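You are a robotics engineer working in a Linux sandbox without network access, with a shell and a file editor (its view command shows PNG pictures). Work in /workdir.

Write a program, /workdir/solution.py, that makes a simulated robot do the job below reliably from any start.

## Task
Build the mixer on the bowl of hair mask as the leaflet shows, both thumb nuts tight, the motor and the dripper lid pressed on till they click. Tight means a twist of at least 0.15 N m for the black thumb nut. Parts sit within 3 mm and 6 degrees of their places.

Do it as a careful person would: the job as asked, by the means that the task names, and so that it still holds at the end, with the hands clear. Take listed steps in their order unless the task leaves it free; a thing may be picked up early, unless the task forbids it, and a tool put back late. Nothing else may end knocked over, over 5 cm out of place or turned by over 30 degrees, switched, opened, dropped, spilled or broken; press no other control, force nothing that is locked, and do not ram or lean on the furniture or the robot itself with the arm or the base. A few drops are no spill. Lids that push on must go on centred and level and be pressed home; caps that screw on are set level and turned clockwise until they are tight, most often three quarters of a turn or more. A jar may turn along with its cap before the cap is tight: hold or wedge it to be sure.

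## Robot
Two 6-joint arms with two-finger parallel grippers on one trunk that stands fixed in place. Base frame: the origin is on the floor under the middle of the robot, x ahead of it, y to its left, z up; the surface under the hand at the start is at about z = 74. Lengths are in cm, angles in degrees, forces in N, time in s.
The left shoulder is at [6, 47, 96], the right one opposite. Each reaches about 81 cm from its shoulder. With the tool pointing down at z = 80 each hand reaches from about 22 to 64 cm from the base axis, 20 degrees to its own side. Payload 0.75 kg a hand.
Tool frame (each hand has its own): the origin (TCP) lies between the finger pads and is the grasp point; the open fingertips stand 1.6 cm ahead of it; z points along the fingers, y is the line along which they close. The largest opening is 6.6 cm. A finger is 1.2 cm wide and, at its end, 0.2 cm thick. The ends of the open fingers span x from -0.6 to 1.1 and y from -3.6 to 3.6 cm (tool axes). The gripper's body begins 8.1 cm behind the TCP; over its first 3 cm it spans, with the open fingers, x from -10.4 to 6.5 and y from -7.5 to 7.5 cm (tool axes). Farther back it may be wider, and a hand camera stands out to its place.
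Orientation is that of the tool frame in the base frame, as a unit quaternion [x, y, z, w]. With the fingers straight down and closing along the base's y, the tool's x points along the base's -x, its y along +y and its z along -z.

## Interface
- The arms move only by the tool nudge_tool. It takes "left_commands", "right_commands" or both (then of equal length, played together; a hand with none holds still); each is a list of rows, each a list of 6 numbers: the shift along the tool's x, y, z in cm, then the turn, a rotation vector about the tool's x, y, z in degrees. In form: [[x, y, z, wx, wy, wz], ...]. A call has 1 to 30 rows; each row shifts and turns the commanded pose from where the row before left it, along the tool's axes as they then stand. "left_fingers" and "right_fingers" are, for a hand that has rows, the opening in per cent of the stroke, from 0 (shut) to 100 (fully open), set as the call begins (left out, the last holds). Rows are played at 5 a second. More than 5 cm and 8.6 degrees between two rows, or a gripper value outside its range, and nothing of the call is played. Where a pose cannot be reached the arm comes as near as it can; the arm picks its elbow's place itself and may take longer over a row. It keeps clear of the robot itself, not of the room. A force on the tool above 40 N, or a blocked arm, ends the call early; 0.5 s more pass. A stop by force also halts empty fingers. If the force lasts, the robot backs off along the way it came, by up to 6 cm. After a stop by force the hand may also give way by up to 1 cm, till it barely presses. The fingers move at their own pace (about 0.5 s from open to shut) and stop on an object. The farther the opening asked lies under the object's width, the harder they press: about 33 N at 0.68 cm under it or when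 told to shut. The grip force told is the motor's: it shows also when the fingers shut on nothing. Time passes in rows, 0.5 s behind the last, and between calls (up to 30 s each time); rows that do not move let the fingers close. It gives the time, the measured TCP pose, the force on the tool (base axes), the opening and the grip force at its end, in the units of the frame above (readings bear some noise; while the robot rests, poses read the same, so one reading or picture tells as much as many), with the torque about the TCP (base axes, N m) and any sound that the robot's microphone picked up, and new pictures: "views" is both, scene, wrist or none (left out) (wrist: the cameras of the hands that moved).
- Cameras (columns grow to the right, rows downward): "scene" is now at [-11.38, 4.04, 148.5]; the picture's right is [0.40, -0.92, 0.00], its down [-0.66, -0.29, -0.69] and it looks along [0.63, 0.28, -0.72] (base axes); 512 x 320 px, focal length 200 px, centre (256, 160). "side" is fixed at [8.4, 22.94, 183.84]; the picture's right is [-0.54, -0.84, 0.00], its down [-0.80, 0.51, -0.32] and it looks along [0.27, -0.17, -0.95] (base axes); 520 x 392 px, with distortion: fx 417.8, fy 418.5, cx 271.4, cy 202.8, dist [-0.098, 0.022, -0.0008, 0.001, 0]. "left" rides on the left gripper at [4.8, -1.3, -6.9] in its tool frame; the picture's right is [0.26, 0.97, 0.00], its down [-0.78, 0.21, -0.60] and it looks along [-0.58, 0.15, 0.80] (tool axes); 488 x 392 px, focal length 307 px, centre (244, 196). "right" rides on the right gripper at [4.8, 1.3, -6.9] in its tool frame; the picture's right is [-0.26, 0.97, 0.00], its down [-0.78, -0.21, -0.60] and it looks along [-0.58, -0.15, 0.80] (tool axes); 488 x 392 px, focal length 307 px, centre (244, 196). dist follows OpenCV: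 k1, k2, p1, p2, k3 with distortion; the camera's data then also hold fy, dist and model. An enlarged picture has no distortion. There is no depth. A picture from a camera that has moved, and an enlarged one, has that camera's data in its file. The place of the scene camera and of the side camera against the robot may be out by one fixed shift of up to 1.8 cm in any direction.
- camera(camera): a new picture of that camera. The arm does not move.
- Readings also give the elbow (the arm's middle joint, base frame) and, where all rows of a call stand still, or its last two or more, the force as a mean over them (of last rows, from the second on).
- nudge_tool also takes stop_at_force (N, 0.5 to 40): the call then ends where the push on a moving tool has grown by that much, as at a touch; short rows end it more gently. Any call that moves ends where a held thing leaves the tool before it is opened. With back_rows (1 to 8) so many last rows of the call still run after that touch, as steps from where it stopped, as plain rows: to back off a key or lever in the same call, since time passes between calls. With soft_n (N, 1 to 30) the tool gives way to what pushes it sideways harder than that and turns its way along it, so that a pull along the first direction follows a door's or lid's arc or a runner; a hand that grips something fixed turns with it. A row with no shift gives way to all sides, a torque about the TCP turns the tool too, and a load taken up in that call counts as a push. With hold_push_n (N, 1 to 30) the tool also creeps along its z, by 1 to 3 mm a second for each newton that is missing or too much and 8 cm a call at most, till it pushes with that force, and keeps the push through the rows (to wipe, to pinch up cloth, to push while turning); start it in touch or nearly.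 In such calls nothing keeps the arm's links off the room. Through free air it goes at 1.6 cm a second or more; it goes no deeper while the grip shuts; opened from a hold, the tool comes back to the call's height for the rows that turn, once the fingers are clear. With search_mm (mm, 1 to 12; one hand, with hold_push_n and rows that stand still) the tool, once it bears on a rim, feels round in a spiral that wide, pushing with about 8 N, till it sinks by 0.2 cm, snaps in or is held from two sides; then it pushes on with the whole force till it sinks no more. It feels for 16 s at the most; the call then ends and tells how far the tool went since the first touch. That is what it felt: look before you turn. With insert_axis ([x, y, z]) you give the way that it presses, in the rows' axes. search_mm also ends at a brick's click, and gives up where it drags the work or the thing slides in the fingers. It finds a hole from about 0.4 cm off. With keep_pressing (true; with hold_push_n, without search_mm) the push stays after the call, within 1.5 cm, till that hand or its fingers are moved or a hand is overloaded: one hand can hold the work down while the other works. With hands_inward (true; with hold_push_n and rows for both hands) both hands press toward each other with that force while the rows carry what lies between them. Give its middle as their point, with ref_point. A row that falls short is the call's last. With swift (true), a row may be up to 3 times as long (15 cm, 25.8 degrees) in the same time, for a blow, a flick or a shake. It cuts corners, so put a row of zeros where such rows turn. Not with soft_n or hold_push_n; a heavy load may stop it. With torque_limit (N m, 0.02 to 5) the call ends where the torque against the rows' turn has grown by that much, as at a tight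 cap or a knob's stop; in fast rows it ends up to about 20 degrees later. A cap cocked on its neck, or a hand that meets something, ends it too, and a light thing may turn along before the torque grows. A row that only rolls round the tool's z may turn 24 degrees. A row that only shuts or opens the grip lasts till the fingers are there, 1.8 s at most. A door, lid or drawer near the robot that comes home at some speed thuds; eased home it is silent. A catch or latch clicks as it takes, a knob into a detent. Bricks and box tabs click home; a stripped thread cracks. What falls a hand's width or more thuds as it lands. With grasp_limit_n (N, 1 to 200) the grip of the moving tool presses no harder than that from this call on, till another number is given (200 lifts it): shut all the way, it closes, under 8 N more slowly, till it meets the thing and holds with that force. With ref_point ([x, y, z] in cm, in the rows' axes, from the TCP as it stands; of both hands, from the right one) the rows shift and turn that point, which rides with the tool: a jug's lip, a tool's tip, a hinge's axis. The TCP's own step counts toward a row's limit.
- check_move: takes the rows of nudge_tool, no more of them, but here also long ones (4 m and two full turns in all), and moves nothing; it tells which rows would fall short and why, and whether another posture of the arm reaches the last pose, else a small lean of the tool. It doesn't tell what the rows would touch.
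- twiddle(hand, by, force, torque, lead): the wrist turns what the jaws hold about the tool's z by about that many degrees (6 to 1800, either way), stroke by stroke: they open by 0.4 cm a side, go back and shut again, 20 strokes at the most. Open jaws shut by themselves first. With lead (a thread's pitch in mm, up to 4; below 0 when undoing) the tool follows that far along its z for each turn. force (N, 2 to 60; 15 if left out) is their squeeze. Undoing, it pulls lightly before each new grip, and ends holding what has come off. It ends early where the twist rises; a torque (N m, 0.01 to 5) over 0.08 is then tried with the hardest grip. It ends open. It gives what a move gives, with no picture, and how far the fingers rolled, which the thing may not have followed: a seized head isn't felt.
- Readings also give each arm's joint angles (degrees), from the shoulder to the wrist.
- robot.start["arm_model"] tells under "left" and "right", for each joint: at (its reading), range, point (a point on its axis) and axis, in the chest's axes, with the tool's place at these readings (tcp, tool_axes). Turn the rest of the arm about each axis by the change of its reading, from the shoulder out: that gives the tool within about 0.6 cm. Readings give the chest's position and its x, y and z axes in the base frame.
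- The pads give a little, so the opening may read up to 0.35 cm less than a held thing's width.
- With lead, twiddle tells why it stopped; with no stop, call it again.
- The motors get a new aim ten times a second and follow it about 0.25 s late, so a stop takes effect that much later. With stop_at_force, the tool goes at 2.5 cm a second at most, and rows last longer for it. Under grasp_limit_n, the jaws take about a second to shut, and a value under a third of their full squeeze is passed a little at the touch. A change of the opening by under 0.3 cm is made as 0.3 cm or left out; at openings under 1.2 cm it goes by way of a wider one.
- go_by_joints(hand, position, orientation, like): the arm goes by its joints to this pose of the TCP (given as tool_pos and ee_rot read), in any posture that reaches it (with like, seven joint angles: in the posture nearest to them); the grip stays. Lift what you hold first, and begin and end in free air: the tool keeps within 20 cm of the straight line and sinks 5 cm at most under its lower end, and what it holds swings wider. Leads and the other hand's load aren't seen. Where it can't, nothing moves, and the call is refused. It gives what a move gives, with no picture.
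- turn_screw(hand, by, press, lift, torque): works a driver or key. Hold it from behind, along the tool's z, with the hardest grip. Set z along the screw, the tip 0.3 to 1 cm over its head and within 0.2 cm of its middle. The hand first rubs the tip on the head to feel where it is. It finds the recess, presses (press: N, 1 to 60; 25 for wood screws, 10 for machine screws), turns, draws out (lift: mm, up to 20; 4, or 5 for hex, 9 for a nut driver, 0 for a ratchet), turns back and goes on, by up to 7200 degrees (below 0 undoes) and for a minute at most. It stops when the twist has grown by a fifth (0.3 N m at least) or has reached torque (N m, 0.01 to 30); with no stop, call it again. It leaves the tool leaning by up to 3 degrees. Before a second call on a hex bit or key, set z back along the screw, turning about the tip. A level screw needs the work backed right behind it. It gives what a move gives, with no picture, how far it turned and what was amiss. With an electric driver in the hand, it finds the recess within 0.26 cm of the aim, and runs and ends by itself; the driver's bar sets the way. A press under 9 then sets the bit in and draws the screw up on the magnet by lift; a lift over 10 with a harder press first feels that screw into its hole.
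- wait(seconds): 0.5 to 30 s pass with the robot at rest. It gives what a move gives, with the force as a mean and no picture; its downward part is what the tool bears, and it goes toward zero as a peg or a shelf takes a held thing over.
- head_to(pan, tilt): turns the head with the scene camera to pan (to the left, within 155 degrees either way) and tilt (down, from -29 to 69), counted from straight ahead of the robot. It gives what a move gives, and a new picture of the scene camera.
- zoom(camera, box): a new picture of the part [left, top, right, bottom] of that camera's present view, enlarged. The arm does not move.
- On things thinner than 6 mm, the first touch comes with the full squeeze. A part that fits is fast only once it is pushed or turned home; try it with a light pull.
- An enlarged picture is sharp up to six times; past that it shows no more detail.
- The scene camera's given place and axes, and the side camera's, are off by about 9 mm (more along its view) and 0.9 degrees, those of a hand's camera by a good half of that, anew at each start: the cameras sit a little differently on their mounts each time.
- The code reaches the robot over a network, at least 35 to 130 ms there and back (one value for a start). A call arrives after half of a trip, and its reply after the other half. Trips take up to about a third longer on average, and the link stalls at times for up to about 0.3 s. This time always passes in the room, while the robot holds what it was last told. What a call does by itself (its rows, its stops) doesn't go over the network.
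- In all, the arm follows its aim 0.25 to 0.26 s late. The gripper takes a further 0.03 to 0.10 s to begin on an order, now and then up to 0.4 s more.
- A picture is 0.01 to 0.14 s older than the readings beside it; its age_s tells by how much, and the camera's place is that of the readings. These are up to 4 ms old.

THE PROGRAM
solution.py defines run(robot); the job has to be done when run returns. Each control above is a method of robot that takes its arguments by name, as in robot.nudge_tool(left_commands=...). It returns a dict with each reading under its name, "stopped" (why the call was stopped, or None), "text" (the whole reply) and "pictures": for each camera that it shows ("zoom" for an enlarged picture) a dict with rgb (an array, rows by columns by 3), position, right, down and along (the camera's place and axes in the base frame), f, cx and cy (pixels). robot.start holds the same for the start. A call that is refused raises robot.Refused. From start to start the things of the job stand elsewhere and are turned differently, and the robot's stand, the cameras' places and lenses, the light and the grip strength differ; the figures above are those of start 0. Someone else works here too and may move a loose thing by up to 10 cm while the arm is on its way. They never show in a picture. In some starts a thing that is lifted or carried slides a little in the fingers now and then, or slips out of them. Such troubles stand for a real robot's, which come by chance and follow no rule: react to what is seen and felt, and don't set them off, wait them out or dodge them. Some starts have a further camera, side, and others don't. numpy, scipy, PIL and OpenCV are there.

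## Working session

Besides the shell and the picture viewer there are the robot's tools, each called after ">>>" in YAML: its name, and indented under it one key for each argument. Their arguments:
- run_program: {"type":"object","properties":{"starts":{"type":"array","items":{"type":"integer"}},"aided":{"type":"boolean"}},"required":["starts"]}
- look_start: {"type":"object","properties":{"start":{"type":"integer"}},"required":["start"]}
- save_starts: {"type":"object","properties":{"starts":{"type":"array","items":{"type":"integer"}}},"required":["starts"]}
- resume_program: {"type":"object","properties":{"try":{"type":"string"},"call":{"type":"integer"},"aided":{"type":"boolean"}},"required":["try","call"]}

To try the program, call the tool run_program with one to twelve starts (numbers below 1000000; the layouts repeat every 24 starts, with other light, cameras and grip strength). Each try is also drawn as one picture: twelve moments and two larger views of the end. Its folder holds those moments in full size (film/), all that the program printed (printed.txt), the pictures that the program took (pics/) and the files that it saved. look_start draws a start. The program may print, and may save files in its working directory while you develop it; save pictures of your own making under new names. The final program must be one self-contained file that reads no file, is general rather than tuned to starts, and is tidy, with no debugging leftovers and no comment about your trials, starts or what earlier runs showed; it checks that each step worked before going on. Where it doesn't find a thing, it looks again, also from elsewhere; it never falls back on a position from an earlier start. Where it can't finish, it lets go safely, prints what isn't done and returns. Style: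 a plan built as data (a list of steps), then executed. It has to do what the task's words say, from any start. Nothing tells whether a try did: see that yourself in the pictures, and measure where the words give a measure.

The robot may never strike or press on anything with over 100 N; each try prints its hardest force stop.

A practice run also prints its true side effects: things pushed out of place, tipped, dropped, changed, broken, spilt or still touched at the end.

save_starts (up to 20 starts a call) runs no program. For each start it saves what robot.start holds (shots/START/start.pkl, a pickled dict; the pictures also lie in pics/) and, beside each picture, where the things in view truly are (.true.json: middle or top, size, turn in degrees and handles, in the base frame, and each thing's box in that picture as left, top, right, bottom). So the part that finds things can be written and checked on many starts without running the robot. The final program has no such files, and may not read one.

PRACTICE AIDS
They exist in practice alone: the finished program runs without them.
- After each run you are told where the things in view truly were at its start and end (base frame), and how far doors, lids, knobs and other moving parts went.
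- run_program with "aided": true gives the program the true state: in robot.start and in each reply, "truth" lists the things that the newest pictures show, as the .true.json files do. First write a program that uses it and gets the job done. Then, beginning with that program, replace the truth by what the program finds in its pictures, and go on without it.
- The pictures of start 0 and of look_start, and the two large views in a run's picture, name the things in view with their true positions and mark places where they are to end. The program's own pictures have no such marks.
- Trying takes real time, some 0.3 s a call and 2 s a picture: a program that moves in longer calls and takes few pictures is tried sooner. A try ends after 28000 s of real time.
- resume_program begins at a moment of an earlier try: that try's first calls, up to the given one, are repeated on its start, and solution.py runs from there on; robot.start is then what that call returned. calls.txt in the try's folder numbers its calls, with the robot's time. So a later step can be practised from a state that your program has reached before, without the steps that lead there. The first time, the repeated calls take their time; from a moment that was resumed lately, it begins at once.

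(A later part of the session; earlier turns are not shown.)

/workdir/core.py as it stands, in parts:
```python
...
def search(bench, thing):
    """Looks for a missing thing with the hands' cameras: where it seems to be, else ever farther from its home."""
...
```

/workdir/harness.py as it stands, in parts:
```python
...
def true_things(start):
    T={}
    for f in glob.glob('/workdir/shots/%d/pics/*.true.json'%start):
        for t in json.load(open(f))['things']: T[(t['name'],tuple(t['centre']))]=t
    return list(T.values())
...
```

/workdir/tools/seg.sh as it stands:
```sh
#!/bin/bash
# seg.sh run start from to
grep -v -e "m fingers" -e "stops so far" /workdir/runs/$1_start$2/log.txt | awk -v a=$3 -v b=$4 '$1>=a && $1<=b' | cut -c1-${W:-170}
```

```bash
cd /workdir; export W=135; tools/seg.sh 042 51 800 837 | grep -v " m " | sed "s/('b nut.*//" | tail -32; echo; tools/seg.sh 042 42 690 709 | grep -v " m " | tail -14
```

```text
 802   settle [-0.02  0.02 -0.15  0.02 -0.13  0.07]
 803   fingers left 0 -> 2.08 33.3
 804   press 7 F [-3.5, 2.5, 5.8] at [-0.14  0.1  -0.16  0.3   0.1   0.07]
 805   roll 312 at 156 T -0.01 F 7 ('l lid', [44.0, 14.3, 84.7], 139.0, 0) 
 809   settle [-0.03 -0.02  0.15 -0.02  0.03 -0.02]
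 810   fingers left 0 -> 2.05 32.5
 811   press 7 F [11.8, -10.9, 14.6] at [-0.04  0.01  0.16 -0.3  -0.2   0.08]
 813   roll 312 at 155 T 0.03 F 8 ('l lid', [44.0, 14.3, 84.7], 139.0, 0) 
 817   settle [-0.07 -0.05  0.07 -0.02  0.03  0.07]
 818   fingers left 0 -> 2.02 32.8
 819   press 7 F [12.8, -10.4, 14.6] at [ 0.01 -0.    0.14 -0.07 -0.48  0.07]
 821   roll 312 at 155 T 0.09 F 12 ('l lid', [44.1, 14.3, 84.7], 139.0, 0) 
 825   settle [ 0.01 -0.    0.16  0.02 -0.13  0.07]
 826   fingers left 0 -> 2.08 32.3
 827   press 7 F [13.1, -12.3, 14.3] at [ 0.01  0.05  0.18 -0.01 -0.38  0.33]
 828    ! nudge_tool stopped in row 3 (left hand): the torque grew by the amount asked; the commanded pose is now the measured one []
 828   roll 312 at -146 T -0.11 F 1 ('l lid', [43.9, 14.1, 84.7], 142.0, 0) 
 829    tighten at -145 T 0.14 F 0 ('l lid', [44.0, 14.2, 84.7], 141.0, 0)
 830    tighten at -142 T 0.21 F 1 ('l lid', [44.2, 14.3, 84.7], 139.0, 0)
 831    tighten at -139 T 0.22 F 6 ('l lid', [44.2, 14.3, 84.7], 139.0, 0)
 832    tighten at -135 T 0.10 F 11 ('l lid', [44.2, 14.2, 84.7], 138.0, 0)
 833    tighten at -133 T 0.17 F 5 ('l lid', [44.2, 14.2, 84.7], 138.0, 0)
 834    tighten at -130 T 0.22 F 11 ('l lid', [44.2, 14.2, 84.7], 138.0, 0)
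 835   moved mixer bowl [44.0, 14.2, 78.4] 149.0 -> [45.7, 15.7, 78.7] 130.0
 835    ! nudge_tool stopped in row 14 (left hand): the held thing left the tool; the commanded pose is now the measured one []
 835   roll 286 at -35 T -0.03 F 1 ('l lid', [46.1, 15.2, 85.2], 130.0, 5) 
 836    tighten at -32 T 0.04 F 7 ('l lid', [46.1, 15.2, 85.3], 131.0, 5)
 837    tighten at -29 T 0.09 F 5 ('l lid', [46.1, 15.1, 85.4], 131.0, 6)

 692   settle [-0.05 -0.03 -0.1  -0.12  0.11 -0.05]
 693   fingers left 0 -> 2.03 33.3
 694   press 7 F [5.3, -3.6, 9.6] at [ 0.03 -0.03 -0.12  0.01 -0.11 -0.05]
 696   roll 312 at 155 T -0.07 F 7 ('l lid', [50.0, 20.5, 84.7], 49.0, 0) ('b nut', [53.2, 24.9, 87.6], 60.0, 0) ('b nut', [46.1, 16.5,
 699   settle [-0.03 -0.06 -0.02 -0.25 -0.09  0.1 ]
 700   fingers left 0 -> 2.05 32.7
 701   press 7 F [1.9, -1.8, 9.5] at [-0.08 -0.01 -0.04 -0.16 -0.16  0.5 ]
 703   roll 313 at 155 T 0.24 F 8 ('l lid', [50.1, 20.3, 84.7], 47.0, 0) ('b nut', [53.5, 24.6, 87.6], 58.0, 0) ('b nut', [46.1, 16.5, 
 706   settle [-0.04  0.04  0.12  0.03  0.14  0.12]
 707   fingers left 0 -> 2.03 33.2
 708   press 7 F [-5.7, 3.9, 9.1] at [-0.03 -0.04  0.13 -0.09 -0.06  0.27]
 709    ! nudge_tool stopped in row 8 (left hand): the torque grew by the amount asked; the commanded pose is now the measured one []
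 709   roll 312 at -116 T -0.32 F 2 ('l lid', [50.0, 20.4, 84.7], 49.0, 0) ('b nut', [53.3, 24.9, 87.6], 60.0, 0) ('b nut', [46.1, 16.5
```

```bash
cd /workdir; python3 - <<'E'
import glob,re,numpy as np
free=[]
for d in sorted(glob.glob('runs/042_*'))+sorted(glob.glob('runs/041_*'))[:4]:
    seq=[];out=[]
    for l in open(d+'/log.txt'):
        m=re.search(r"tighten at (\S+) T (\S+) F (\S+) \('l lid', \[(.*?)\], (\S+),",l)
        r=re.search(r"roll \d+ at 15\d T (\S+)",l)
        if r: free.append(float(r.group(1)))
        if m: seq.append((float(m.group(1)),float(m.group(2)),float(m.group(3)),float(m.group(5))))
        elif seq and 'moved' not in l and '!' not in l:
            a=np.array(seq); out.append(' '.join('%d'%round(100*t) for t in a[:,1])+' y%+d'%(a[-1,3]-a[0,3])); seq=[]
    print(d[-2:],' | '.join(out)[:260])
print(len(free),np.mean(free),np.std(free))
E
```

```text
40 23 29 6 18 28 25 y+0
41 15 32 27 32 34 28 y+0 | 8 24 16 25 27 31 y-3 | 12 27 34 27 28 35 35 y-1
42 5 17 17 21 24 28 31 y-3 | 6 3 13 8 20 22 -2 2 1 y+4 | 8 32 32 29 36 y-2 | 11 16 25 26 34 38 y-7
43 13 16 15 17 14 y-1 | 16 17 26 20 18 14 10 y-3 | 15 13 11 17 20 18 25 22 24 34 29 27 33 y-5 | 14 23 31 35 38 y-3
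49 8 30 43 y-2 | 21 34 35 34 39 y+0 | 14 23 21 31 29 40 y-4
51 18 25 35 19 26 6 1 y-4 | 14 21 22 10 17 22 y-3 | 4 9 6 6 9 5 y+3 | 11 20 25 29 9 17 22 y-3 | 16 11 11 33 27 37 y-4
53 17 19 22 25 23 33 33 y-1 | 30 28 38 y-1 | 8 17 34 36 y-3
54 12 16 24 26 26 34 37 y-2 | 10 14 17 27 23 27 25 40 y-4 | 10 26 17 15 26 39 y-1
56 22 24 32 30 31 30 y-1
57 11 22 25 32 36 y-1 | 13 25 27 31 32 35 36 y-5 | 14 13 5 20 15 23 34 22 16 25 25 y+357
58 16 8 25 28 30 27 30 34 y-5 | 16 20 25 31 30 27 26 22 y-3 | 20 36 y-1
61 21 38 y-3 | 21 14 29 36 y-3 | 14 27 40 y-3
25 
27 
29 8 17 22 27 27 33 39 y-2 | 18 17 30 33 32 32 20 y-2 | 9 20 34 31 42 y-1
30 16 25 24 26 30 36 y+0 | 12 9 12 32 24 28 27 38 y-2 | 8 27 22 35 32 18 25 28 y-1
169 0.020473372781065084 0.05942336968698181
```

```bash
cd /workdir; export W=150; tools/seg.sh 042 41 150 182 | grep -v -e travel -e spot -e settle | tail -14; echo; tools/seg.sh 042 41 240 270 | grep -v -e travel -e spot -e settle | head -12
```

```text
 152   sink to 3.61 at 3.69 aside [0. 0.] off [ 0.05 -0.13  0.   -0.5  -0.3  -0.12] F [0.5, -0.4, 2.0] gap 0.72
 153   sink to 3.16 at 3.09 aside [0. 0.] off [ 0.06  0.04  0.   -0.17 -0.3   0.37] F [-4.2, 2.2, 0.8] gap 0.72
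 154   sink to 2.64 at 2.70 aside [0. 0.] off [ 0.01 -0.15  0.   -0.4  -0.35 -0.05] F [-0.1, -0.3, 3.8] gap 0.72
 155   sink to 2.19 at 2.21 aside [0. 0.] off [ 0.07 -0.04  0.   -0.41 -0.32 -0.12] F [0.0, -1.1, 3.2] gap 0.72
 156   sink to 1.74 at 1.90 aside [0. 0.] off [ 0.09 -0.03  0.   -0.35 -0.16 -0.26] F [-3.4, 2.9, 1.4] gap 0.72
 157   sink to 1.29 at 1.32 aside [0. 0.] off [ 0.05 -0.11  0.   -0.1  -0.3  -0.23] F [-2.0, 1.3, 1.8] gap 0.72
 158   sink to 0.84 at 0.91 aside [0. 0.] off [ 0.03 -0.18  0.   -0.37 -0.25 -0.03] F [-1.5, 0.9, 3.3] gap 0.72
 159   sink to 0.39 at 0.75 aside [0. 0.] off [ 0.1  -0.21  0.   -0.35 -0.36 -0.05] F [3.1, -3.2, 11.1] gap 0.72
 163   sink to 0.30 at 0.72 aside [0.08 0.08] off [ 0.14 -0.24  0.   -0.52 -0.52 -0.07] F [1.4, -2.0, 11.5] gap 0.72
 167   sink to 0.27 at 0.71 aside [-0.08  0.08] off [ 0.12 -0.15  0.   -0.48 -0.26 -0.18] F [3.4, -1.9, 10.8] gap 0.72
 171   sink to 0.26 at 0.72 aside [-0.08 -0.08] off [ 0.31 -0.15  0.   -0.27 -0.57 -0.16] F [2.0, -2.6, 10.4] gap 0.72
 175   sink to 0.27 at 0.71 aside [ 0.08 -0.08] off [ 0.09 -0.16  0.   -0.41 -0.14  0.07] F [2.3, -1.5, 11.6] gap 0.72
 179   sink to 0.26 at 0.71 aside [0.22 0.  ] off [ 0.08 -0.12  0.   -0.47 -0.26 -0.05] F [-3.2, 3.0, 7.9] gap 0.72

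 240 MISHAP lid: the lid does not go on
 241   fingers left 0 -> 0.68 33.1
 242 STEP lid
 243 FIT left lid pitch 0
 246   m FAIL l lid score 0.47 seen 262 step [-0.13 -0.04 -0.65 -0.08  0.25  2.77] chi 95 true [0.34 0.78 0.73] tilt 0.5/0
 246   m l lid score 0.51 seen 260 step [-0.13 -0.05 -0.68  0.22  0.28  2.8 ] chi 6 true [0.21 0.72 0.09] tilt 0.1/0
 252   sink to 3.67 at 3.67 aside [0. 0.] off [ 0.07 -0.02  0.   -0.01 -0.03 -0.07] F [1.2, 0.3, 2.9] gap 0.68
 253   sink to 3.22 at 3.28 aside [0. 0.] off [ 0.11 -0.04  0.   -0.13 -0.05 -0.02] F [1.1, 0.4, 3.6] gap 0.72
 254   sink to 2.77 at 2.73 aside [0. 0.] off [ 0.02  0.01  0.   -0.05 -0.    0.01] F [0.7, -1.6, 3.2] gap 0.72
 255   sink to 2.28 at 2.28 aside [0. 0.] off [ 0.1  -0.04  0.   -0.03 -0.1  -0.05] F [0.3, -0.7, 3.6] gap 0.72
 256   sink to 1.83 at 1.84 aside [0. 0.] off [ 0.07 -0.02  0.   -0.06 -0.08 -0.08] F [1.0, -0.6, 4.0] gap 0.72
 257   sink to 1.38 at 1.44 aside [0. 0.] off [ 0.11 -0.03  0.   -0.07 -0.06 -0.13] F [0.8, 0.2, 3.6] gap 0.72
```

```bash
cd /workdir; export W=130; grep -e MISHAP -e "spot beater" -e "IDENT beater" -e "PICK.*beater" -e SEARCH -e "FIT.*beater" -e PASS runs/042_start54/log.txt | awk '$1<420' | cut -c1-125 | awk '!(/MISSING/) || c++%6==0' | head -36; python3 -c "
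from harness import *
print([(t['centre'],t['tilt']) for t in true_things(6) if 'beater' in t['name'] or 'bowl' in t['name']])"
```

```text
  18   spot beater MISSING [0.29 0.26 0.25]
  59 SEARCH beater
  65   spot beater [34.41 71.82 75.84] tilt 88 true [ 0.11 -0.08  0.24] 89 [0.31 0.25 0.24]
  65   spot beater MISSING [0.31 0.25 0.24]
  65 SEARCH beater
  73   spot beater MISSING [0.13 0.11 0.07]
  85   spot beater MISSING [0.19 0.19 0.18]
  95   spot beater MISSING [0.24 0.23 0.23]
 108   spot beater MISSING [0.25 0.24 0.23]
 120   spot beater MISSING [0.26 0.23 0.11]
 124 MISHAP survey of the bench: the beater is not to be found
 151   spot beater MISSING [0.26 0.25 0.23]
 191 SEARCH beater
 203   spot beater MISSING [0.21 0.18 0.17]
 213   spot beater [24.17 57.69 77.25] tilt 126 true [-10.13 -14.21   1.65] 89 [0.31 0.21 0.19]
 220 MISHAP beater 1: the beater is not where it was thought to be
 234   spot beater MISSING [0.28 0.27 0.27]
 241 IDENT beater [32.08 73.73 75.39] tilt 89 true [ 0.28 -0.07 -0.11] 89
 241 PICK left beater pitch 60 w 0.6 at [32.08 73.73 75.39]
 253 FIT left beater 1 pitch 61
 350 MISHAP beater 1: the beater does not go on
 367 FIT left beater 1 pitch 61
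 387 SEARCH beater
 389   spot beater [34.78 71.61 75.55] tilt 89 true [0.18 0.01 0.05] 89 [0.32 0.32 0.24]
 393   spot beater [34.86 71.59 75.43] tilt 93 true [ 0.26 -0.01 -0.07] 89 [0.33 0.32 0.32]
 396 IDENT beater [34.98 71.46 75.58] tilt 89 true [ 0.38 -0.14  0.08] 89
 396 PICK left beater pitch 60 w 0.6 at [34.98 71.46 75.58]
 406 FIT left beater 2 pitch 59
[([42.4, 24.7, 78.4], 0), ([34.3, 71.9, 75.6], 89), ([31.8, 73.8, 75.5], 89), ([49.0, 48.6, 77.5], 0)]
```

```bash
cd /workdir && ls && wc -l src/*.py && cat src/a_base.py src/b_solids.py
```

```text
__pycache__
core.py
dev.py
dev_wrapper.py
exp0.py
exp1.py
exp2.py
harness.py
kin0.py
pics
runs
shots
solution.py
src
src_041
src_042
start0
tools
v
   128 src/a_base.py
   199 src/b_solids.py
   150 src/c_parts.py
   225 src/d_view.py
   146 src/e_belief.py
   261 src/f_arm.py
   133 src/g_grips.py
   103 src/h_spot.py
   257 src/h_table.py
   204 src/h_takestock.py
   192 src/i_ways.py
   181 src/j_hands.py
   272 src/k_fit.py
   248 src/m_job.py
  2699 total
from collections import Counter
from contextlib import contextmanager, suppress
from dataclasses import dataclass, field
from functools import cache
from itertools import islice, product

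import cv2
import numpy as np
from scipy.spatial import ConvexHull, cKDTree
from scipy.spatial.transform import Rotation

cv2.setNumThreads(1)


class Mishap(Exception):
    """A step went wrong in a way that another try may mend."""


class Lost(Mishap):
    """A thing is not where it was thought to be."""

    def __init__(self, thing):
        super().__init__(f"the {thing.kind.name} is not where it was thought to be")
        self.thing = thing


# ---------------------------------------------------------------- frames (cm, degrees)

UP = np.array([0.0, 0.0, 1.0])
TABLE_Z = 74.0
BOARD_Z = 74.8


def turn(axis, degrees):
    """Rotation about x, y or z (0, 1, 2) as a 4 x 4 frame; an array of angles gives a stack."""
    angle = np.radians(degrees)
    frame = np.zeros(np.shape(angle) + (4, 4))
    i, j = (axis + 1) % 3, (axis + 2) % 3
    frame[..., axis, axis] = frame[..., 3, 3] = 1
    frame[..., i, i] = frame[..., j, j] = np.cos(angle)
    frame[..., j, i] = np.sin(angle)
    frame[..., i, j] = -np.sin(angle)
    return frame


def shift(x=0.0, y=0.0, z=0.0):
    frame = np.eye(4)
    frame[:3, 3] = x, y, z
    return frame


def make_frame(rotation, position):
    frame = np.eye(4)
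    frame[:3, :3], frame[:3, 3] = rotation, position
    return frame


def inverse(frame):
    return np.linalg.inv(frame)


def carry(frame, points):
    return np.asarray(points, float) @ frame[:3, :3].T + frame[:3, 3]


def unit(vectors):
    return vectors / np.maximum(np.linalg.norm(vectors, axis=-1, keepdims=True), 1e-12)


def length(vector):
    return float(np.linalg.norm(vector))


def cross(a, b):
    return a[..., [1, 2, 0]] * b[..., [2, 0, 1]] - a[..., [2, 0, 1]] * b[..., [1, 2, 0]]


def rotation_of(vector):
    return cv2.Rodrigues(np.radians(np.asarray(vector, float)))[0]


def vector_of(rotation):
    return Rotation.from_matrix(rotation).as_rotvec(degrees=True)


def turn_between(a, b):
    """The shortest rotation vector that takes direction a to direction b."""
    axis = cross(unit(a), unit(b))
    return unit(axis) * np.degrees(np.arctan2(length(axis), unit(a) @ unit(b)))


def nudged(frame, step, pivot=None):
    """The frame shifted by step[:3] and turned by step[3:] about a pivot, all in outer axes."""
    pivot = frame[:3, 3] if pivot is None else pivot
    rotation = rotation_of(step[3:])
    return make_frame(rotation @ frame[:3, :3], rotation @ (frame[:3, 3] - pivot) + pivot + step[:3])


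def difference(frame, other, point=(0, 0, 0)):
    """Shift of a body point and turn that lead from other to frame."""
    return np.r_[carry(frame, point) - carry(other, point), vector_of(frame[:3, :3] @ other[:3, :3].T)]


def tilt_of(frame):
    return float(np.degrees(np.arccos(np.clip(frame[2, 2], -1, 1))))


def yaw_of(frame):
    return float(np.degrees(np.arctan2(frame[1, 0] - frame[0, 1], frame[0, 0] + frame[1, 1])))


def wrap(degrees, period=360.0):
    return (degrees + period / 2) % period - period / 2


def levelled(frame):
    return shift(*frame[:3, 3]) @ turn(2, yaw_of(frame))


def cheapest(costs):
    return np.unravel_index(np.argmin(costs), np.shape(costs))


def ring(radius, count, phase=0.0):
    angles = np.radians(phase + np.arange(count) * 360 / count)
    return radius * np.c_[np.cos(angles), np.sin(angles)]


# ---------------------------------------------------------------- solids


def strokes(starts, ends, spacing):
    """Points and directions along straight edges."""
    span = np.linalg.norm(ends - starts, axis=1)
    counts = np.maximum(np.round(span / spacing).astype(int), 1)
    index = np.repeat(np.arange(len(starts)), counts)
    share = (np.arange(len(index)) - np.repeat(np.cumsum(counts) - counts, counts) + 0.5) / counts[index]
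    return starts[index] + share[:, None] * (ends - starts)[index], unit(ends - starts)[index], index


class Lathe:
    """A turned solid. The profile runs anticlockwise through (radius, height, weight of that edge)."""

    def __init__(self, profile, colour, frame=None, outline=1.0):
        profile = np.array(profile, float)
        self.corners, self.weights = profile[:, :2], profile[:, 2]
        self.steps = np.roll(self.corners, -1, 0) - self.corners
        self.walls = (self.corners[:, 0] + np.roll(self.corners[:, 0], -1)) > 1e-6
        self.colour, self.outline = colour, outline
        self.frame = np.eye(4) if frame is None else frame
        self.back = inverse(self.frame)
        self.hull = carry(self.frame, [(*xy, z) for r, z in self.corners for xy in ring(r, 16)])

    def edges(self, eye, spacing):
        eye = carry(self.back, eye)
        found = []
        for (radius, z), weight in zip(self.corners, self.weights):
            if weight > 0:
                xy = ring(1.0, max(int(2 * np.pi * radius / spacing), 12), 7.0)
                flat = np.zeros(len(xy))
                found.append((np.c_[radius * xy, flat + z], np.c_[-xy[:, 1], xy[:, 0], flat], flat + weight))
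        sides = (self.steps[:, 1] > 0.5 * spacing) & self.walls & (self.outline > 0)
        start, step = self.corners[sides], self.steps[sides]
        cosine = (start[:, 0] + step[:, 0] / step[:, 1] * (eye[2] - start[:, 1])) / max(length(eye[:2]), 1e-6)
        seen = np.abs(cosine) < 0.97
        if seen.any():
            start, end = np.tile(start[seen], (2, 1)), np.tile((start + step)[seen], (2, 1))
            angle = np.arctan2(eye[1], eye[0]) + np.r_[np.arccos(cosine[seen]), -np.arccos(cosine[seen])]
            way = np.c_[np.cos(angle), np.sin(angle)]
            points, along, _ = strokes(np.c_[way * start[:, :1], start[:, 1]], np.c_[way * end[:, :1], end[:, 1]], spacing)
            found.append((points, along, np.full(len(points), self.outline)))
        return [(carry(self.frame, p), d @ self.frame[:3, :3].T, w) for p, d, w in found]

    def hit(self, eye, rays):
        """How far along each ray the solid begins."""
        eye, rays = carry(self.back, eye), rays @ self.frame[:3, :3]
        (r, z), (dr, dz) = self.corners[self.walls].T, self.steps[self.walls].T
        flat = np.abs(dz) < 1e-6
        rise = np.where(np.abs(rays[:, 2:]) < 1e-9, 1e-9, rays[:, 2:])
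        a0, b0, c0 = (rays[:, :2] ** 2).sum(1)[:, None], (rays[:, :2] @ eye[:2])[:, None], eye[:2] @ eye[:2]
        t = (z[flat] - eye[2]) / rise
        share = (np.sqrt(np.maximum(a0 * t * t + 2 * b0 * t + c0, 0)) - r[flat]) / dr[flat]
        nearest = np.where((share >= 0) & (share <= 1) & (t > 0), t, np.inf).min(1, initial=np.inf)
        r, z, slope, dz = r[~flat], z[~flat], dr[~flat] / dz[~flat], dz[~flat]
        m, k = r + slope * (eye[2] - z), slope * rise
        a, b, c = a0 - k * k + 1e-12, b0 - m * k, c0 - m * m
        square = b * b - a * c
        root = np.sqrt(np.maximum(square, 0))
        for t in ((-b - root) / a, (-b + root) / a):
            share = (eye[2] + t * rise - z) / dz
            good = (square > 0) & (share >= 0) & (share <= 1) & (t > 0)
            nearest = np.minimum(nearest, np.where(good, t, np.inf).min(1, initial=np.inf))
        return nearest

    def distance(self, points):
        points = carry(self.back, points)
        r = np.hypot(points[:, :1], points[:, 1:2]) - self.corners[self.walls, 0]
        z = points[:, 2:] - self.corners[self.walls, 1]
        dr, dz = self.steps[self.walls].T
        share = np.clip((r * dr + z * dz) / (dr * dr + dz * dz), 0, 1)
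        gap = np.sqrt(((r - share * dr) ** 2 + (z - share * dz) ** 2).min(1))
        crossings = ((z >= 0) != (z >= dz)) & (r < z * dr / np.where(dz == 0, 1, dz))
        return np.where(crossings.sum(1) % 2 == 1, -gap, gap)


class Block:
    """A convex solid round the given corners."""

    def __init__(self, corners, colour, weight=1.0):
        self.hull, self.colour = np.array(corners, float), colour
        hull = ConvexHull(self.hull)
        self.planes = hull.equations[np.unique(hull.equations.round(4), axis=0, return_index=True)[1]]
        ends = [(np.delete(face, k), i, j) for i, face in enumerate(hull.simplices)
                for k, j in enumerate(hull.neighbors[i]) if i < j and hull.equations[i, :3] @ hull.equations[j, :3] < 0.999]
        self.ends = self.hull[np.array([e[0] for e in ends])]
        self.faces = hull.equations[np.array([e[1:] for e in ends])]
        self.weight = weight

    def edges(self, eye, spacing):
        facing = (self.faces @ np.r_[eye, 1] > 0).sum(1)
        if self.weight == 0 or not facing.any():
            return []
        points, along, index = strokes(self.ends[facing > 0, 0], self.ends[facing > 0, 1], spacing)
        sharp = 1 - (self.faces[:, 0, :3] * self.faces[:, 1, :3]).sum(1)
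        return [(points, along, self.weight * np.where(facing == 1, 1, np.minimum(sharp, 1))[facing > 0][index])]

    def hit(self, eye, rays):
        height, closing = self.planes @ np.r_[eye, 1], rays @ self.planes[:, :3].T
        t = -height / np.where(np.abs(closing) < 1e-9, 1e-9, closing)
        enter, leave = np.where(closing < 0, t, 0).max(1), np.where(closing >= 0, t, np.inf).min(1)
        return np.where((enter > 0) & (enter < leave), enter, np.inf)

    def distance(self, points):
        return (points @ self.planes[:, :3].T + self.planes[:, 3]).max(1)


class Trace:
    """Edges without a body: a closed line of corners on a face that looks up (1) or down (-1)."""

    colour = None

    def __init__(self, outline, z, weight=1.0, facing=1):
        self.hull, self.weight, self.facing = np.c_[outline, np.full(len(outline), z)], weight, facing

    def edges(self, eye, spacing):
        if (eye[2] - self.hull[0, 2]) * self.facing < 0:
            return []
        starts, ends = self.hull, np.roll(self.hull, -1, 0)
        points, along, _ = strokes(starts, ends, spacing)
        stride = max(int(len(points) * spacing / np.linalg.norm(ends - starts, axis=1).sum()), 1)
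        stride -= 1 - stride % 2
        return [(points[::stride], along[::stride], np.full(len(points[::stride]), self.weight))]


class Bore(Trace):
    """A round hole in a level face; rims are (radius, depth, weight), from the face down."""

    def __init__(self, x, y, z, rims):
        super().__init__(ring(rims[0][0], 8) + (x, y), z)
        self.middle, self.rims = np.array([x, y, z]), rims

    def edges(self, eye, spacing):
        eye, found = eye - self.middle, []
        for k, (radius, depth, weight) in enumerate(self.rims if eye[2] > 0 else ()):
            xy = ring(1.0, max(int(2 * np.pi * radius / spacing), 12), 7.0)
            points = np.c_[radius * xy, np.full(len(xy), -depth)]
            keep = np.ones(len(xy), bool)
            for wide, level, _ in self.rims[:k]:
                keep &= np.linalg.norm(points[:, :2] + (eye - points)[:, :2] * (depth - level) / (eye[2] + depth), axis=1) < wide
            points = points + (eye - points) * depth / (eye[2] + depth) + self.middle
            found.append((points[keep], np.c_[-xy[:, 1], xy[:, 0], 0 * xy[:, 0]][keep], np.full(keep.sum(), weight)))
        return found


def circle(x, y, z, radius, weight=1.0):
    return Trace(ring(radius, 72) + (x, y), z, weight)


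def prism(outline, low, high, colour, weight=1.0):
    return Block([(*xy, z) for xy in outline for z in (low, high)], colour, weight)


def box(x, y, z, colour=None, weight=1.0):
    return Block([(a, b, c) for a in x for b in y for c in z], colour, weight)


def rod(start, end, radius, colour, outline=1.0):
    way = np.subtract(end, start)
    frame = make_frame(rotation_of(turn_between(UP, way)), start)
    return Lathe([(0, 0, 0), (radius, 0, 0), (radius, length(way), 0), (0, length(way), 0)], colour, frame, outline)


class Shape:
    """Solids and traces that make up one rigid thing. Glass solids hide nothing."""

    def __init__(self, *pieces):
        self.pieces = pieces
        self.solids = [p for p in pieces if not isinstance(p, Trace)]
        self.opaque = [p for p in self.solids if p.colour != "glass"]
        self.hull = np.vstack([p.hull for p in pieces])
        self.centre = (self.hull.min(0) + self.hull.max(0)) / 2
        self.half = np.ptp(self.hull, axis=0) / 2
        self.radius = float(np.linalg.norm(self.hull - self.centre, axis=1).max())

    def edges(self, eye, spacing):
        found = [e for piece in self.pieces for e in piece.edges(eye, spacing)]
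        return [np.concatenate(column) for column in zip(*found)]

    def hit(self, eye, rays):
        return np.array([solid.hit(eye, rays) for solid in self.opaque])

    def distance(self, points):
        return np.min([solid.distance(points) for solid in self.solids], axis=0)


def depth_along(bodies, eye, rays):
    """How far each ray runs before it meets one of the (shape, frame) bodies."""
    depth = np.full(len(rays), np.inf)
    for shape, frame in bodies:
        centre = carry(frame, shape.centre) - eye
        near = centre @ centre - np.maximum(rays @ centre, 0) ** 2 < shape.radius ** 2
        if near.any():
            found = shape.hit(carry(inverse(frame), eye), rays[near] @ frame[:3, :3]).min(0, initial=np.inf)
            depth[near] = np.minimum(depth[near], found)
    return depth
```

```bash
cd /workdir && cat src/k_fit.py
```

```text
# ---------------------------------------------------------------- fitting a part

PROBES = np.vstack([ring(0.12, 4, 45), ring(0.22, 8), ring(0.34, 8, 22)])
STEP_DOWN = 0.45
PLAINLY = 0.3       # the score of a match that leaves no doubt
THREAD = 0.72       # how far above its seat a nut takes the thread
PITCH = 0.1
NUT_DEPTH = TIP + 0.85
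NUT_GAP = 3.6
SWING = 156.0       # how far the hand rolls to either side in a stroke
TIGHT = 0.25        # readings of the twist, which hold some friction too
WELL_TIGHT = 0.36


def seat_error(thing, seat):
    """How far a part is from a frame in the room: sideways, upward and in angle."""
    miss = inverse(seat) @ thing.frame
    return length(miss[:2, 3]), float(miss[2, 3]), max(tilt_of(miss), abs(yaw_of(miss)) * thing.kind.keyed)


def check_seat(bench, arm, thing, proud=0.0):
    """Makes sure that a part sits where it belongs, or at most so much higher."""
    def sits():
        aside, above, angle = seat_error(thing, thing.parent.frame @ thing.seat)
        return aside < 0.35 and above < proud + 0.3 and angle < 6

    bench.look(arm, thing.parent)
    if (bench.look(arm, thing) or 0) < PLAINLY or not sits():
        bench.inspect(arm, thing, 2, PLAINLY)
        if not sits():
            raise Mishap(f"the {thing.kind.name} does not sit right")


class Descent:
    """The way of a held part down on to its seat."""

    def __init__(self, bench, arm, step, base, seat):
        self.bench, self.arm, self.step, self.base, self.seat = bench, arm, step, base, seat
        self.thing, self.aside = arm.load, np.zeros(2)

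    def __enter__(self):
        self.bench.park(self.arm.mate)
        self.bench.travel(self.arm, self.arm.solve(self.tool(self.step.entry + 2)))
        return self

    def __exit__(self, *_):
        """A part that is still in the hand is drawn straight up and clear."""
        if self.arm.load and self.height < self.step.entry + 0.5:
            self.arm.glide(shift(z=self.step.entry + 1.2 - self.height) @ self.arm.frame, 0.2, free=False)

    def tool(self, height):
        place = self.base.frame @ self.seat @ shift(z=height)
        if self.step.guide:
            shaft = self.bench.fitted[self.step.guide].frame
            top = carry(shaft, (0, 0, min(carry(inverse(shaft), place[:3, 3])[2], BEATER.shape.hull[:, 2].max())))
            place = shift(*(top - place[:3, 3])[:2] * np.clip((height - 0.6) / (self.step.entry - 1.2), 0, 1)) @ place
        return shift(*self.aside) @ place @ inverse(self.thing.local)

    @property
    def height(self):
        return seat_error(self.thing, self.base.frame @ self.seat)[1]

    def hover(self, height, within=0.04):
        self.arm.glide(self.tool(height))
        self.arm.settle(self.tool(height), self.thing.local[:3, 3], within)

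    def line_up(self):
        bench, arm = self.bench, self.arm
        self.hover(self.step.entry + 2.0, 0.1)
        check_load(bench, arm)
        if bench.look(arm, self.base, bench.kin(self.base)) == 0:
            raise Lost(self.base)
        if np.isinf(strain(arm.solve(self.tool(0)))) or length(difference(self.tool(self.step.entry + 2.0), arm.frame)[:3]) > 2:
            raise Mishap(f"the {self.thing.kind.name} is not over its place")
        self.hover(self.step.entry + 0.3)

    def sink(self, height):
        """Goes down toward a height, and tells whether the way was free."""
        stopped = self.arm.glide(self.tool(height), 0.15, free=False)
        return not stopped and self.height - height < (0.25 if self.arm.push > 5.5 else 0.8)

    def feel_down(self, end=0.0):
        """Lowers the part step by step. Where it is held up, lifts it a little and tries again a hair to the side."""
        probes, aim = list(PROBES), self.height
        while self.height > end + 0.15:
            aim = max(min(aim, self.height) - STEP_DOWN, min(end - 0.2, aim - 0.15))
            if not self.sink(aim):
                aim = self.height
                if aim < max(end + 0.28, self.step.slides):
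                    break
                self.arm.glide(self.tool(aim + 0.3), 0.3, free=False)
                if not probes:
                    raise Mishap(f"the {self.thing.kind.name} does not go on")
                self.aside = probes.pop(0)
                self.arm.settle(self.tool(aim + 0.2), self.thing.local[:3, 3], 0.04, 2)

    def check_entered(self, play):
        """Makes sure that the part has found its way, and has not just given way in the fingers."""
        check_load(self.bench, self.arm)
        self.bench.look(self.arm, self.base, self.bench.kin(self.base))
        aside, _, angle = seat_error(self.thing, self.base.frame @ self.seat)
        if aside > play or angle > 12:
            raise Mishap(f"the {self.thing.kind.name} has missed its place")

    def release(self):
        self.arm.glide(self.tool(self.height), 0.2, free=False)
        height = self.height
        let_go(self.arm, parent=self.base)
        self.thing.local = shift(z=-max(height, 0) * 0.7 - min(height, 0)) @ self.thing.local
        self.thing.loosen((0, 0, 0.4 * max(height, 0)), 0)
        self.arm.glide(self.arm.frame @ shift(z=-BACK), 0.4, free=False)


def lay(descent):
    descent.line_up()
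    if descent.step.slides:
        descent.feel_down(descent.step.entry - 1.5)
        descent.check_entered(0.5)
    descent.feel_down()
    descent.sink(max(descent.height - 0.55, -0.25))
    descent.release()


def press_till_click(arm, tool, point, forces):
    """Presses down harder and harder, unless the fingers slip. Tells whether a click was heard."""
    def clicked():
        return "snap" in arm.heard or "click" in arm.heard

    for force in forces:
        if clicked() or arm.frame[2, 3] < tool[2, 3] - 0.6 or arm.press(tool, -UP, force, point):
            break
    return clicked()


def snap_on(descent):
    arm, thing = descent.arm, descent.thing
    descent.line_up()
    arm.heard = ""
    descent.feel_down(0.12)
    thing.clicked = press_till_click(arm, descent.tool(0.1), thing.local[:3, 3], (10, 15, 19, 23, 26, 29))
    descent.release()


def press_home(bench, step):
    """Presses a part that has not clicked yet with the fingertips, from above."""
    thing = bench.fitted[step.base]
    if not thing.clicked:
        bench.inspect(bench.left, thing)
        gap, top = thing.kind.face
        holds = np.array([shift(0.34 + 0.5 * np.sign(pitch), 0, TIP + 0.3) @ turn(1, 180 + pitch) @ shift(z=-top) @ SPINS
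                          for pitch in (0, 12, -12, 24, -24)])
        arm, hold, width = easiest(bench, thing, Grips(holds, np.full(5, gap - 2 * LEEWAY), np.array([0, 0.3, 0.3, 0.8, 0.8])))
        reach_for(bench, arm, thing, hold, width)
        arm.heard, tool = "", arm.frame @ shift(z=0.3)
        thing.clicked = press_till_click(arm, tool, (0, 0, TIP), (8, 20, 26, 30, 33, 36, 40, 45))
        arm.glide(tool @ shift(z=-BACK), 0.3, free=False)
        check_seat(bench, arm, thing)
        if not thing.clicked:
            raise Mishap(f"no click of the {thing.kind.name} was heard")


def tighten(arm):
    """Bears down and turns on in small steps while the twist grows. Gives the greatest twist."""
    twists = [0.0]
    while arm.rolled < SWING + 10 and twists[-1] < WELL_TIGHT and (len(twists) < 6 or max(twists[-4:]) > max(twists[:-4]) + 0.04):
        arm.play([[0, 0, float(np.clip((11 - arm.push) / 35, -0.1, 0.2)), 0, 0, 0], [0, 0, 0, 0, 0, 3], STILL, STILL])
        twists.append(arm.twist)
    arm.aim = arm.joints
    return max(twists)


def over_nut(arm, nut, height):
    """The posture in which the hand takes a nut on its stud, rolled back for a stroke."""
    joints = arm.solve(nut.parent.frame @ nut.seat @ shift(z=height + NUT_DEPTH) @ turn(1, 180))
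    return np.r_[joints[:5], -arm.mirror * SWING]


def stroke(arm, nut, tool, height):
    """Turns a nut as far as the wrist goes, or till it is tight. Gives its new height and the twist."""
    arm.press(tool, -UP, 7, PAD)
    twist = 0.0
    for _ in range(12):
        if twist < TIGHT and arm.rolled < SWING - 5 and arm.roll(SWING - arm.rolled, 24 if height > 0.3 else 7, torque_limit=0.1):
            twist = tighten(arm)
    return max(height - PITCH * (arm.rolled + SWING) / 360, 0), twist


def leave_nut(arm, nut, height):
    nut.local = nut.seat @ shift(z=height)
    arm.follow([np.r_[over_nut(arm, nut, height)[:5], arm.joints[5]]], 0.3, 2, False, gap=NUT_GAP)


def start_nut(descent):
    """Sets a nut on its stud, gives it a first turn, and lets go only if it is seen to be on the stud."""
    arm, nut = descent.arm, descent.thing
    descent.seat = descent.seat @ turn(2, SWING + arm.rolled)
    arm.roll(-SWING - arm.rolled)
    descent.line_up()
    descent.sink(THREAD - 0.1)
    height, _ = stroke(arm, nut, descent.tool(THREAD), THREAD)
    descent.check_entered(0.22)
    arm.load = None
    nut.attach(descent.base, nut.seat, doubt((0.1, 0.1, 0.3), 2.0))
    leave_nut(arm, nut, height)
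    withdraw(arm, NUT_GAP)


def tighten_nut(bench, step):
    """Runs a nut down its stud stroke by stroke, and turns it tight."""
    nut, twist = bench.fitted[step.base], 0.0
    arm = min(bench.arms, key=lambda arm: strain(over_nut(arm, nut, BACK)))
    bench.park(arm.mate)
    bench.travel(arm, over_nut(arm, nut, BACK), NUT_GAP)
    bench.look(arm, nut.parent, bench.all(COVER))
    if not bench.look(arm, nut):
        bench.inspect(arm, nut)
        bench.travel(arm, over_nut(arm, nut, BACK), NUT_GAP)
    height = float(np.clip((nut.local - nut.seat)[2, 3], 0, THREAD))
    arm.glide(arm.tool_at(over_nut(arm, nut, height)), 0.3)
    for _ in range(12):
        tool = arm.tool_at(over_nut(arm, nut, height))
        arm.settle(tool, PAD, 0.08, 2)
        arm.fingers(0)
        if not 1.6 < arm.gap < 2.5:
            break
        height, twist = stroke(arm, nut, tool, height)
        leave_nut(arm, nut, height)
        if twist >= TIGHT:
            break
        arm.roll(-SWING - arm.rolled)
    withdraw(arm, NUT_GAP)
    nut.loosen((0.02, 0.02, 0.3), 0.1)
    nut.parent.loosen((0.1, 0.1, 0.01), (0.1, 0.1, 4))
    check_seat(bench, arm, nut)
    if twist < TIGHT:
        raise Mishap("the thumb nut does not get tight")


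def lid_askew(bench):
    """How far the lid is turned on the bowl. The bowl's own turn shows in the beaters' hubs, through the glass."""
    bowl, lid, arm = bench.bowl, bench.fitted["lid"], bench.left
    bench.inspect(arm, bench.fitted["cover"])
    slip = np.zeros(Belief.SIZE)
    slip[bowl.slot][5], slip[lid.slot][5] = 2.5, -2.5
    bench.belief.cov += np.outer(slip, slip)
    for _ in bench.tour(arm, carry(bowl.frame, 3 * UP), 26, 2, 22):
        bench.look(arm, lid, [bench.fitted["cover"]])
        view = bench.snap(arm, bench.all(BEATER))
        for beater in bench.all(BEATER):
            beater.attach(bowl, shift(*beater.seat[:3, 3]) @ turn(2, yaw_of(beater.local)), doubt(0.02, (2, 2, 30)))
            bench.measure(arm.camera, view, beater, 0.28)
    return yaw_of(inverse(lid.seat) @ lid.local)


def square_lid(bench, step):
    """Tightening drags the lid round on the bowl; takes what stands on it and turns it back."""
    lid, handle = bench.fitted["lid"], bench.fitted[step.base]
    for attempt in range(4):
        if abs(lid_askew(bench)) < (2.5 if handle.kind is COVER and attempt < 2 else 4):
            return
        if attempt < 3:
            arm, hold, width = easiest(bench, handle, grips_of(handle.kind))
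            reach_for(bench, arm, handle, hold, width)
            arm.fingers(0)
            goal = bench.bowl.frame @ lid.seat @ inverse(lid.frame) @ arm.frame
            arm.glide(goal, 0.1, free=False)
            arm.glide(goal)
            withdraw(arm, opening(width))
            lid.attach(bench.bowl, lid.seat, doubt((0.15, 0.15, 0.05), (0.3, 0.3, 3.0)))
    raise Mishap("the lid stays askew")
```

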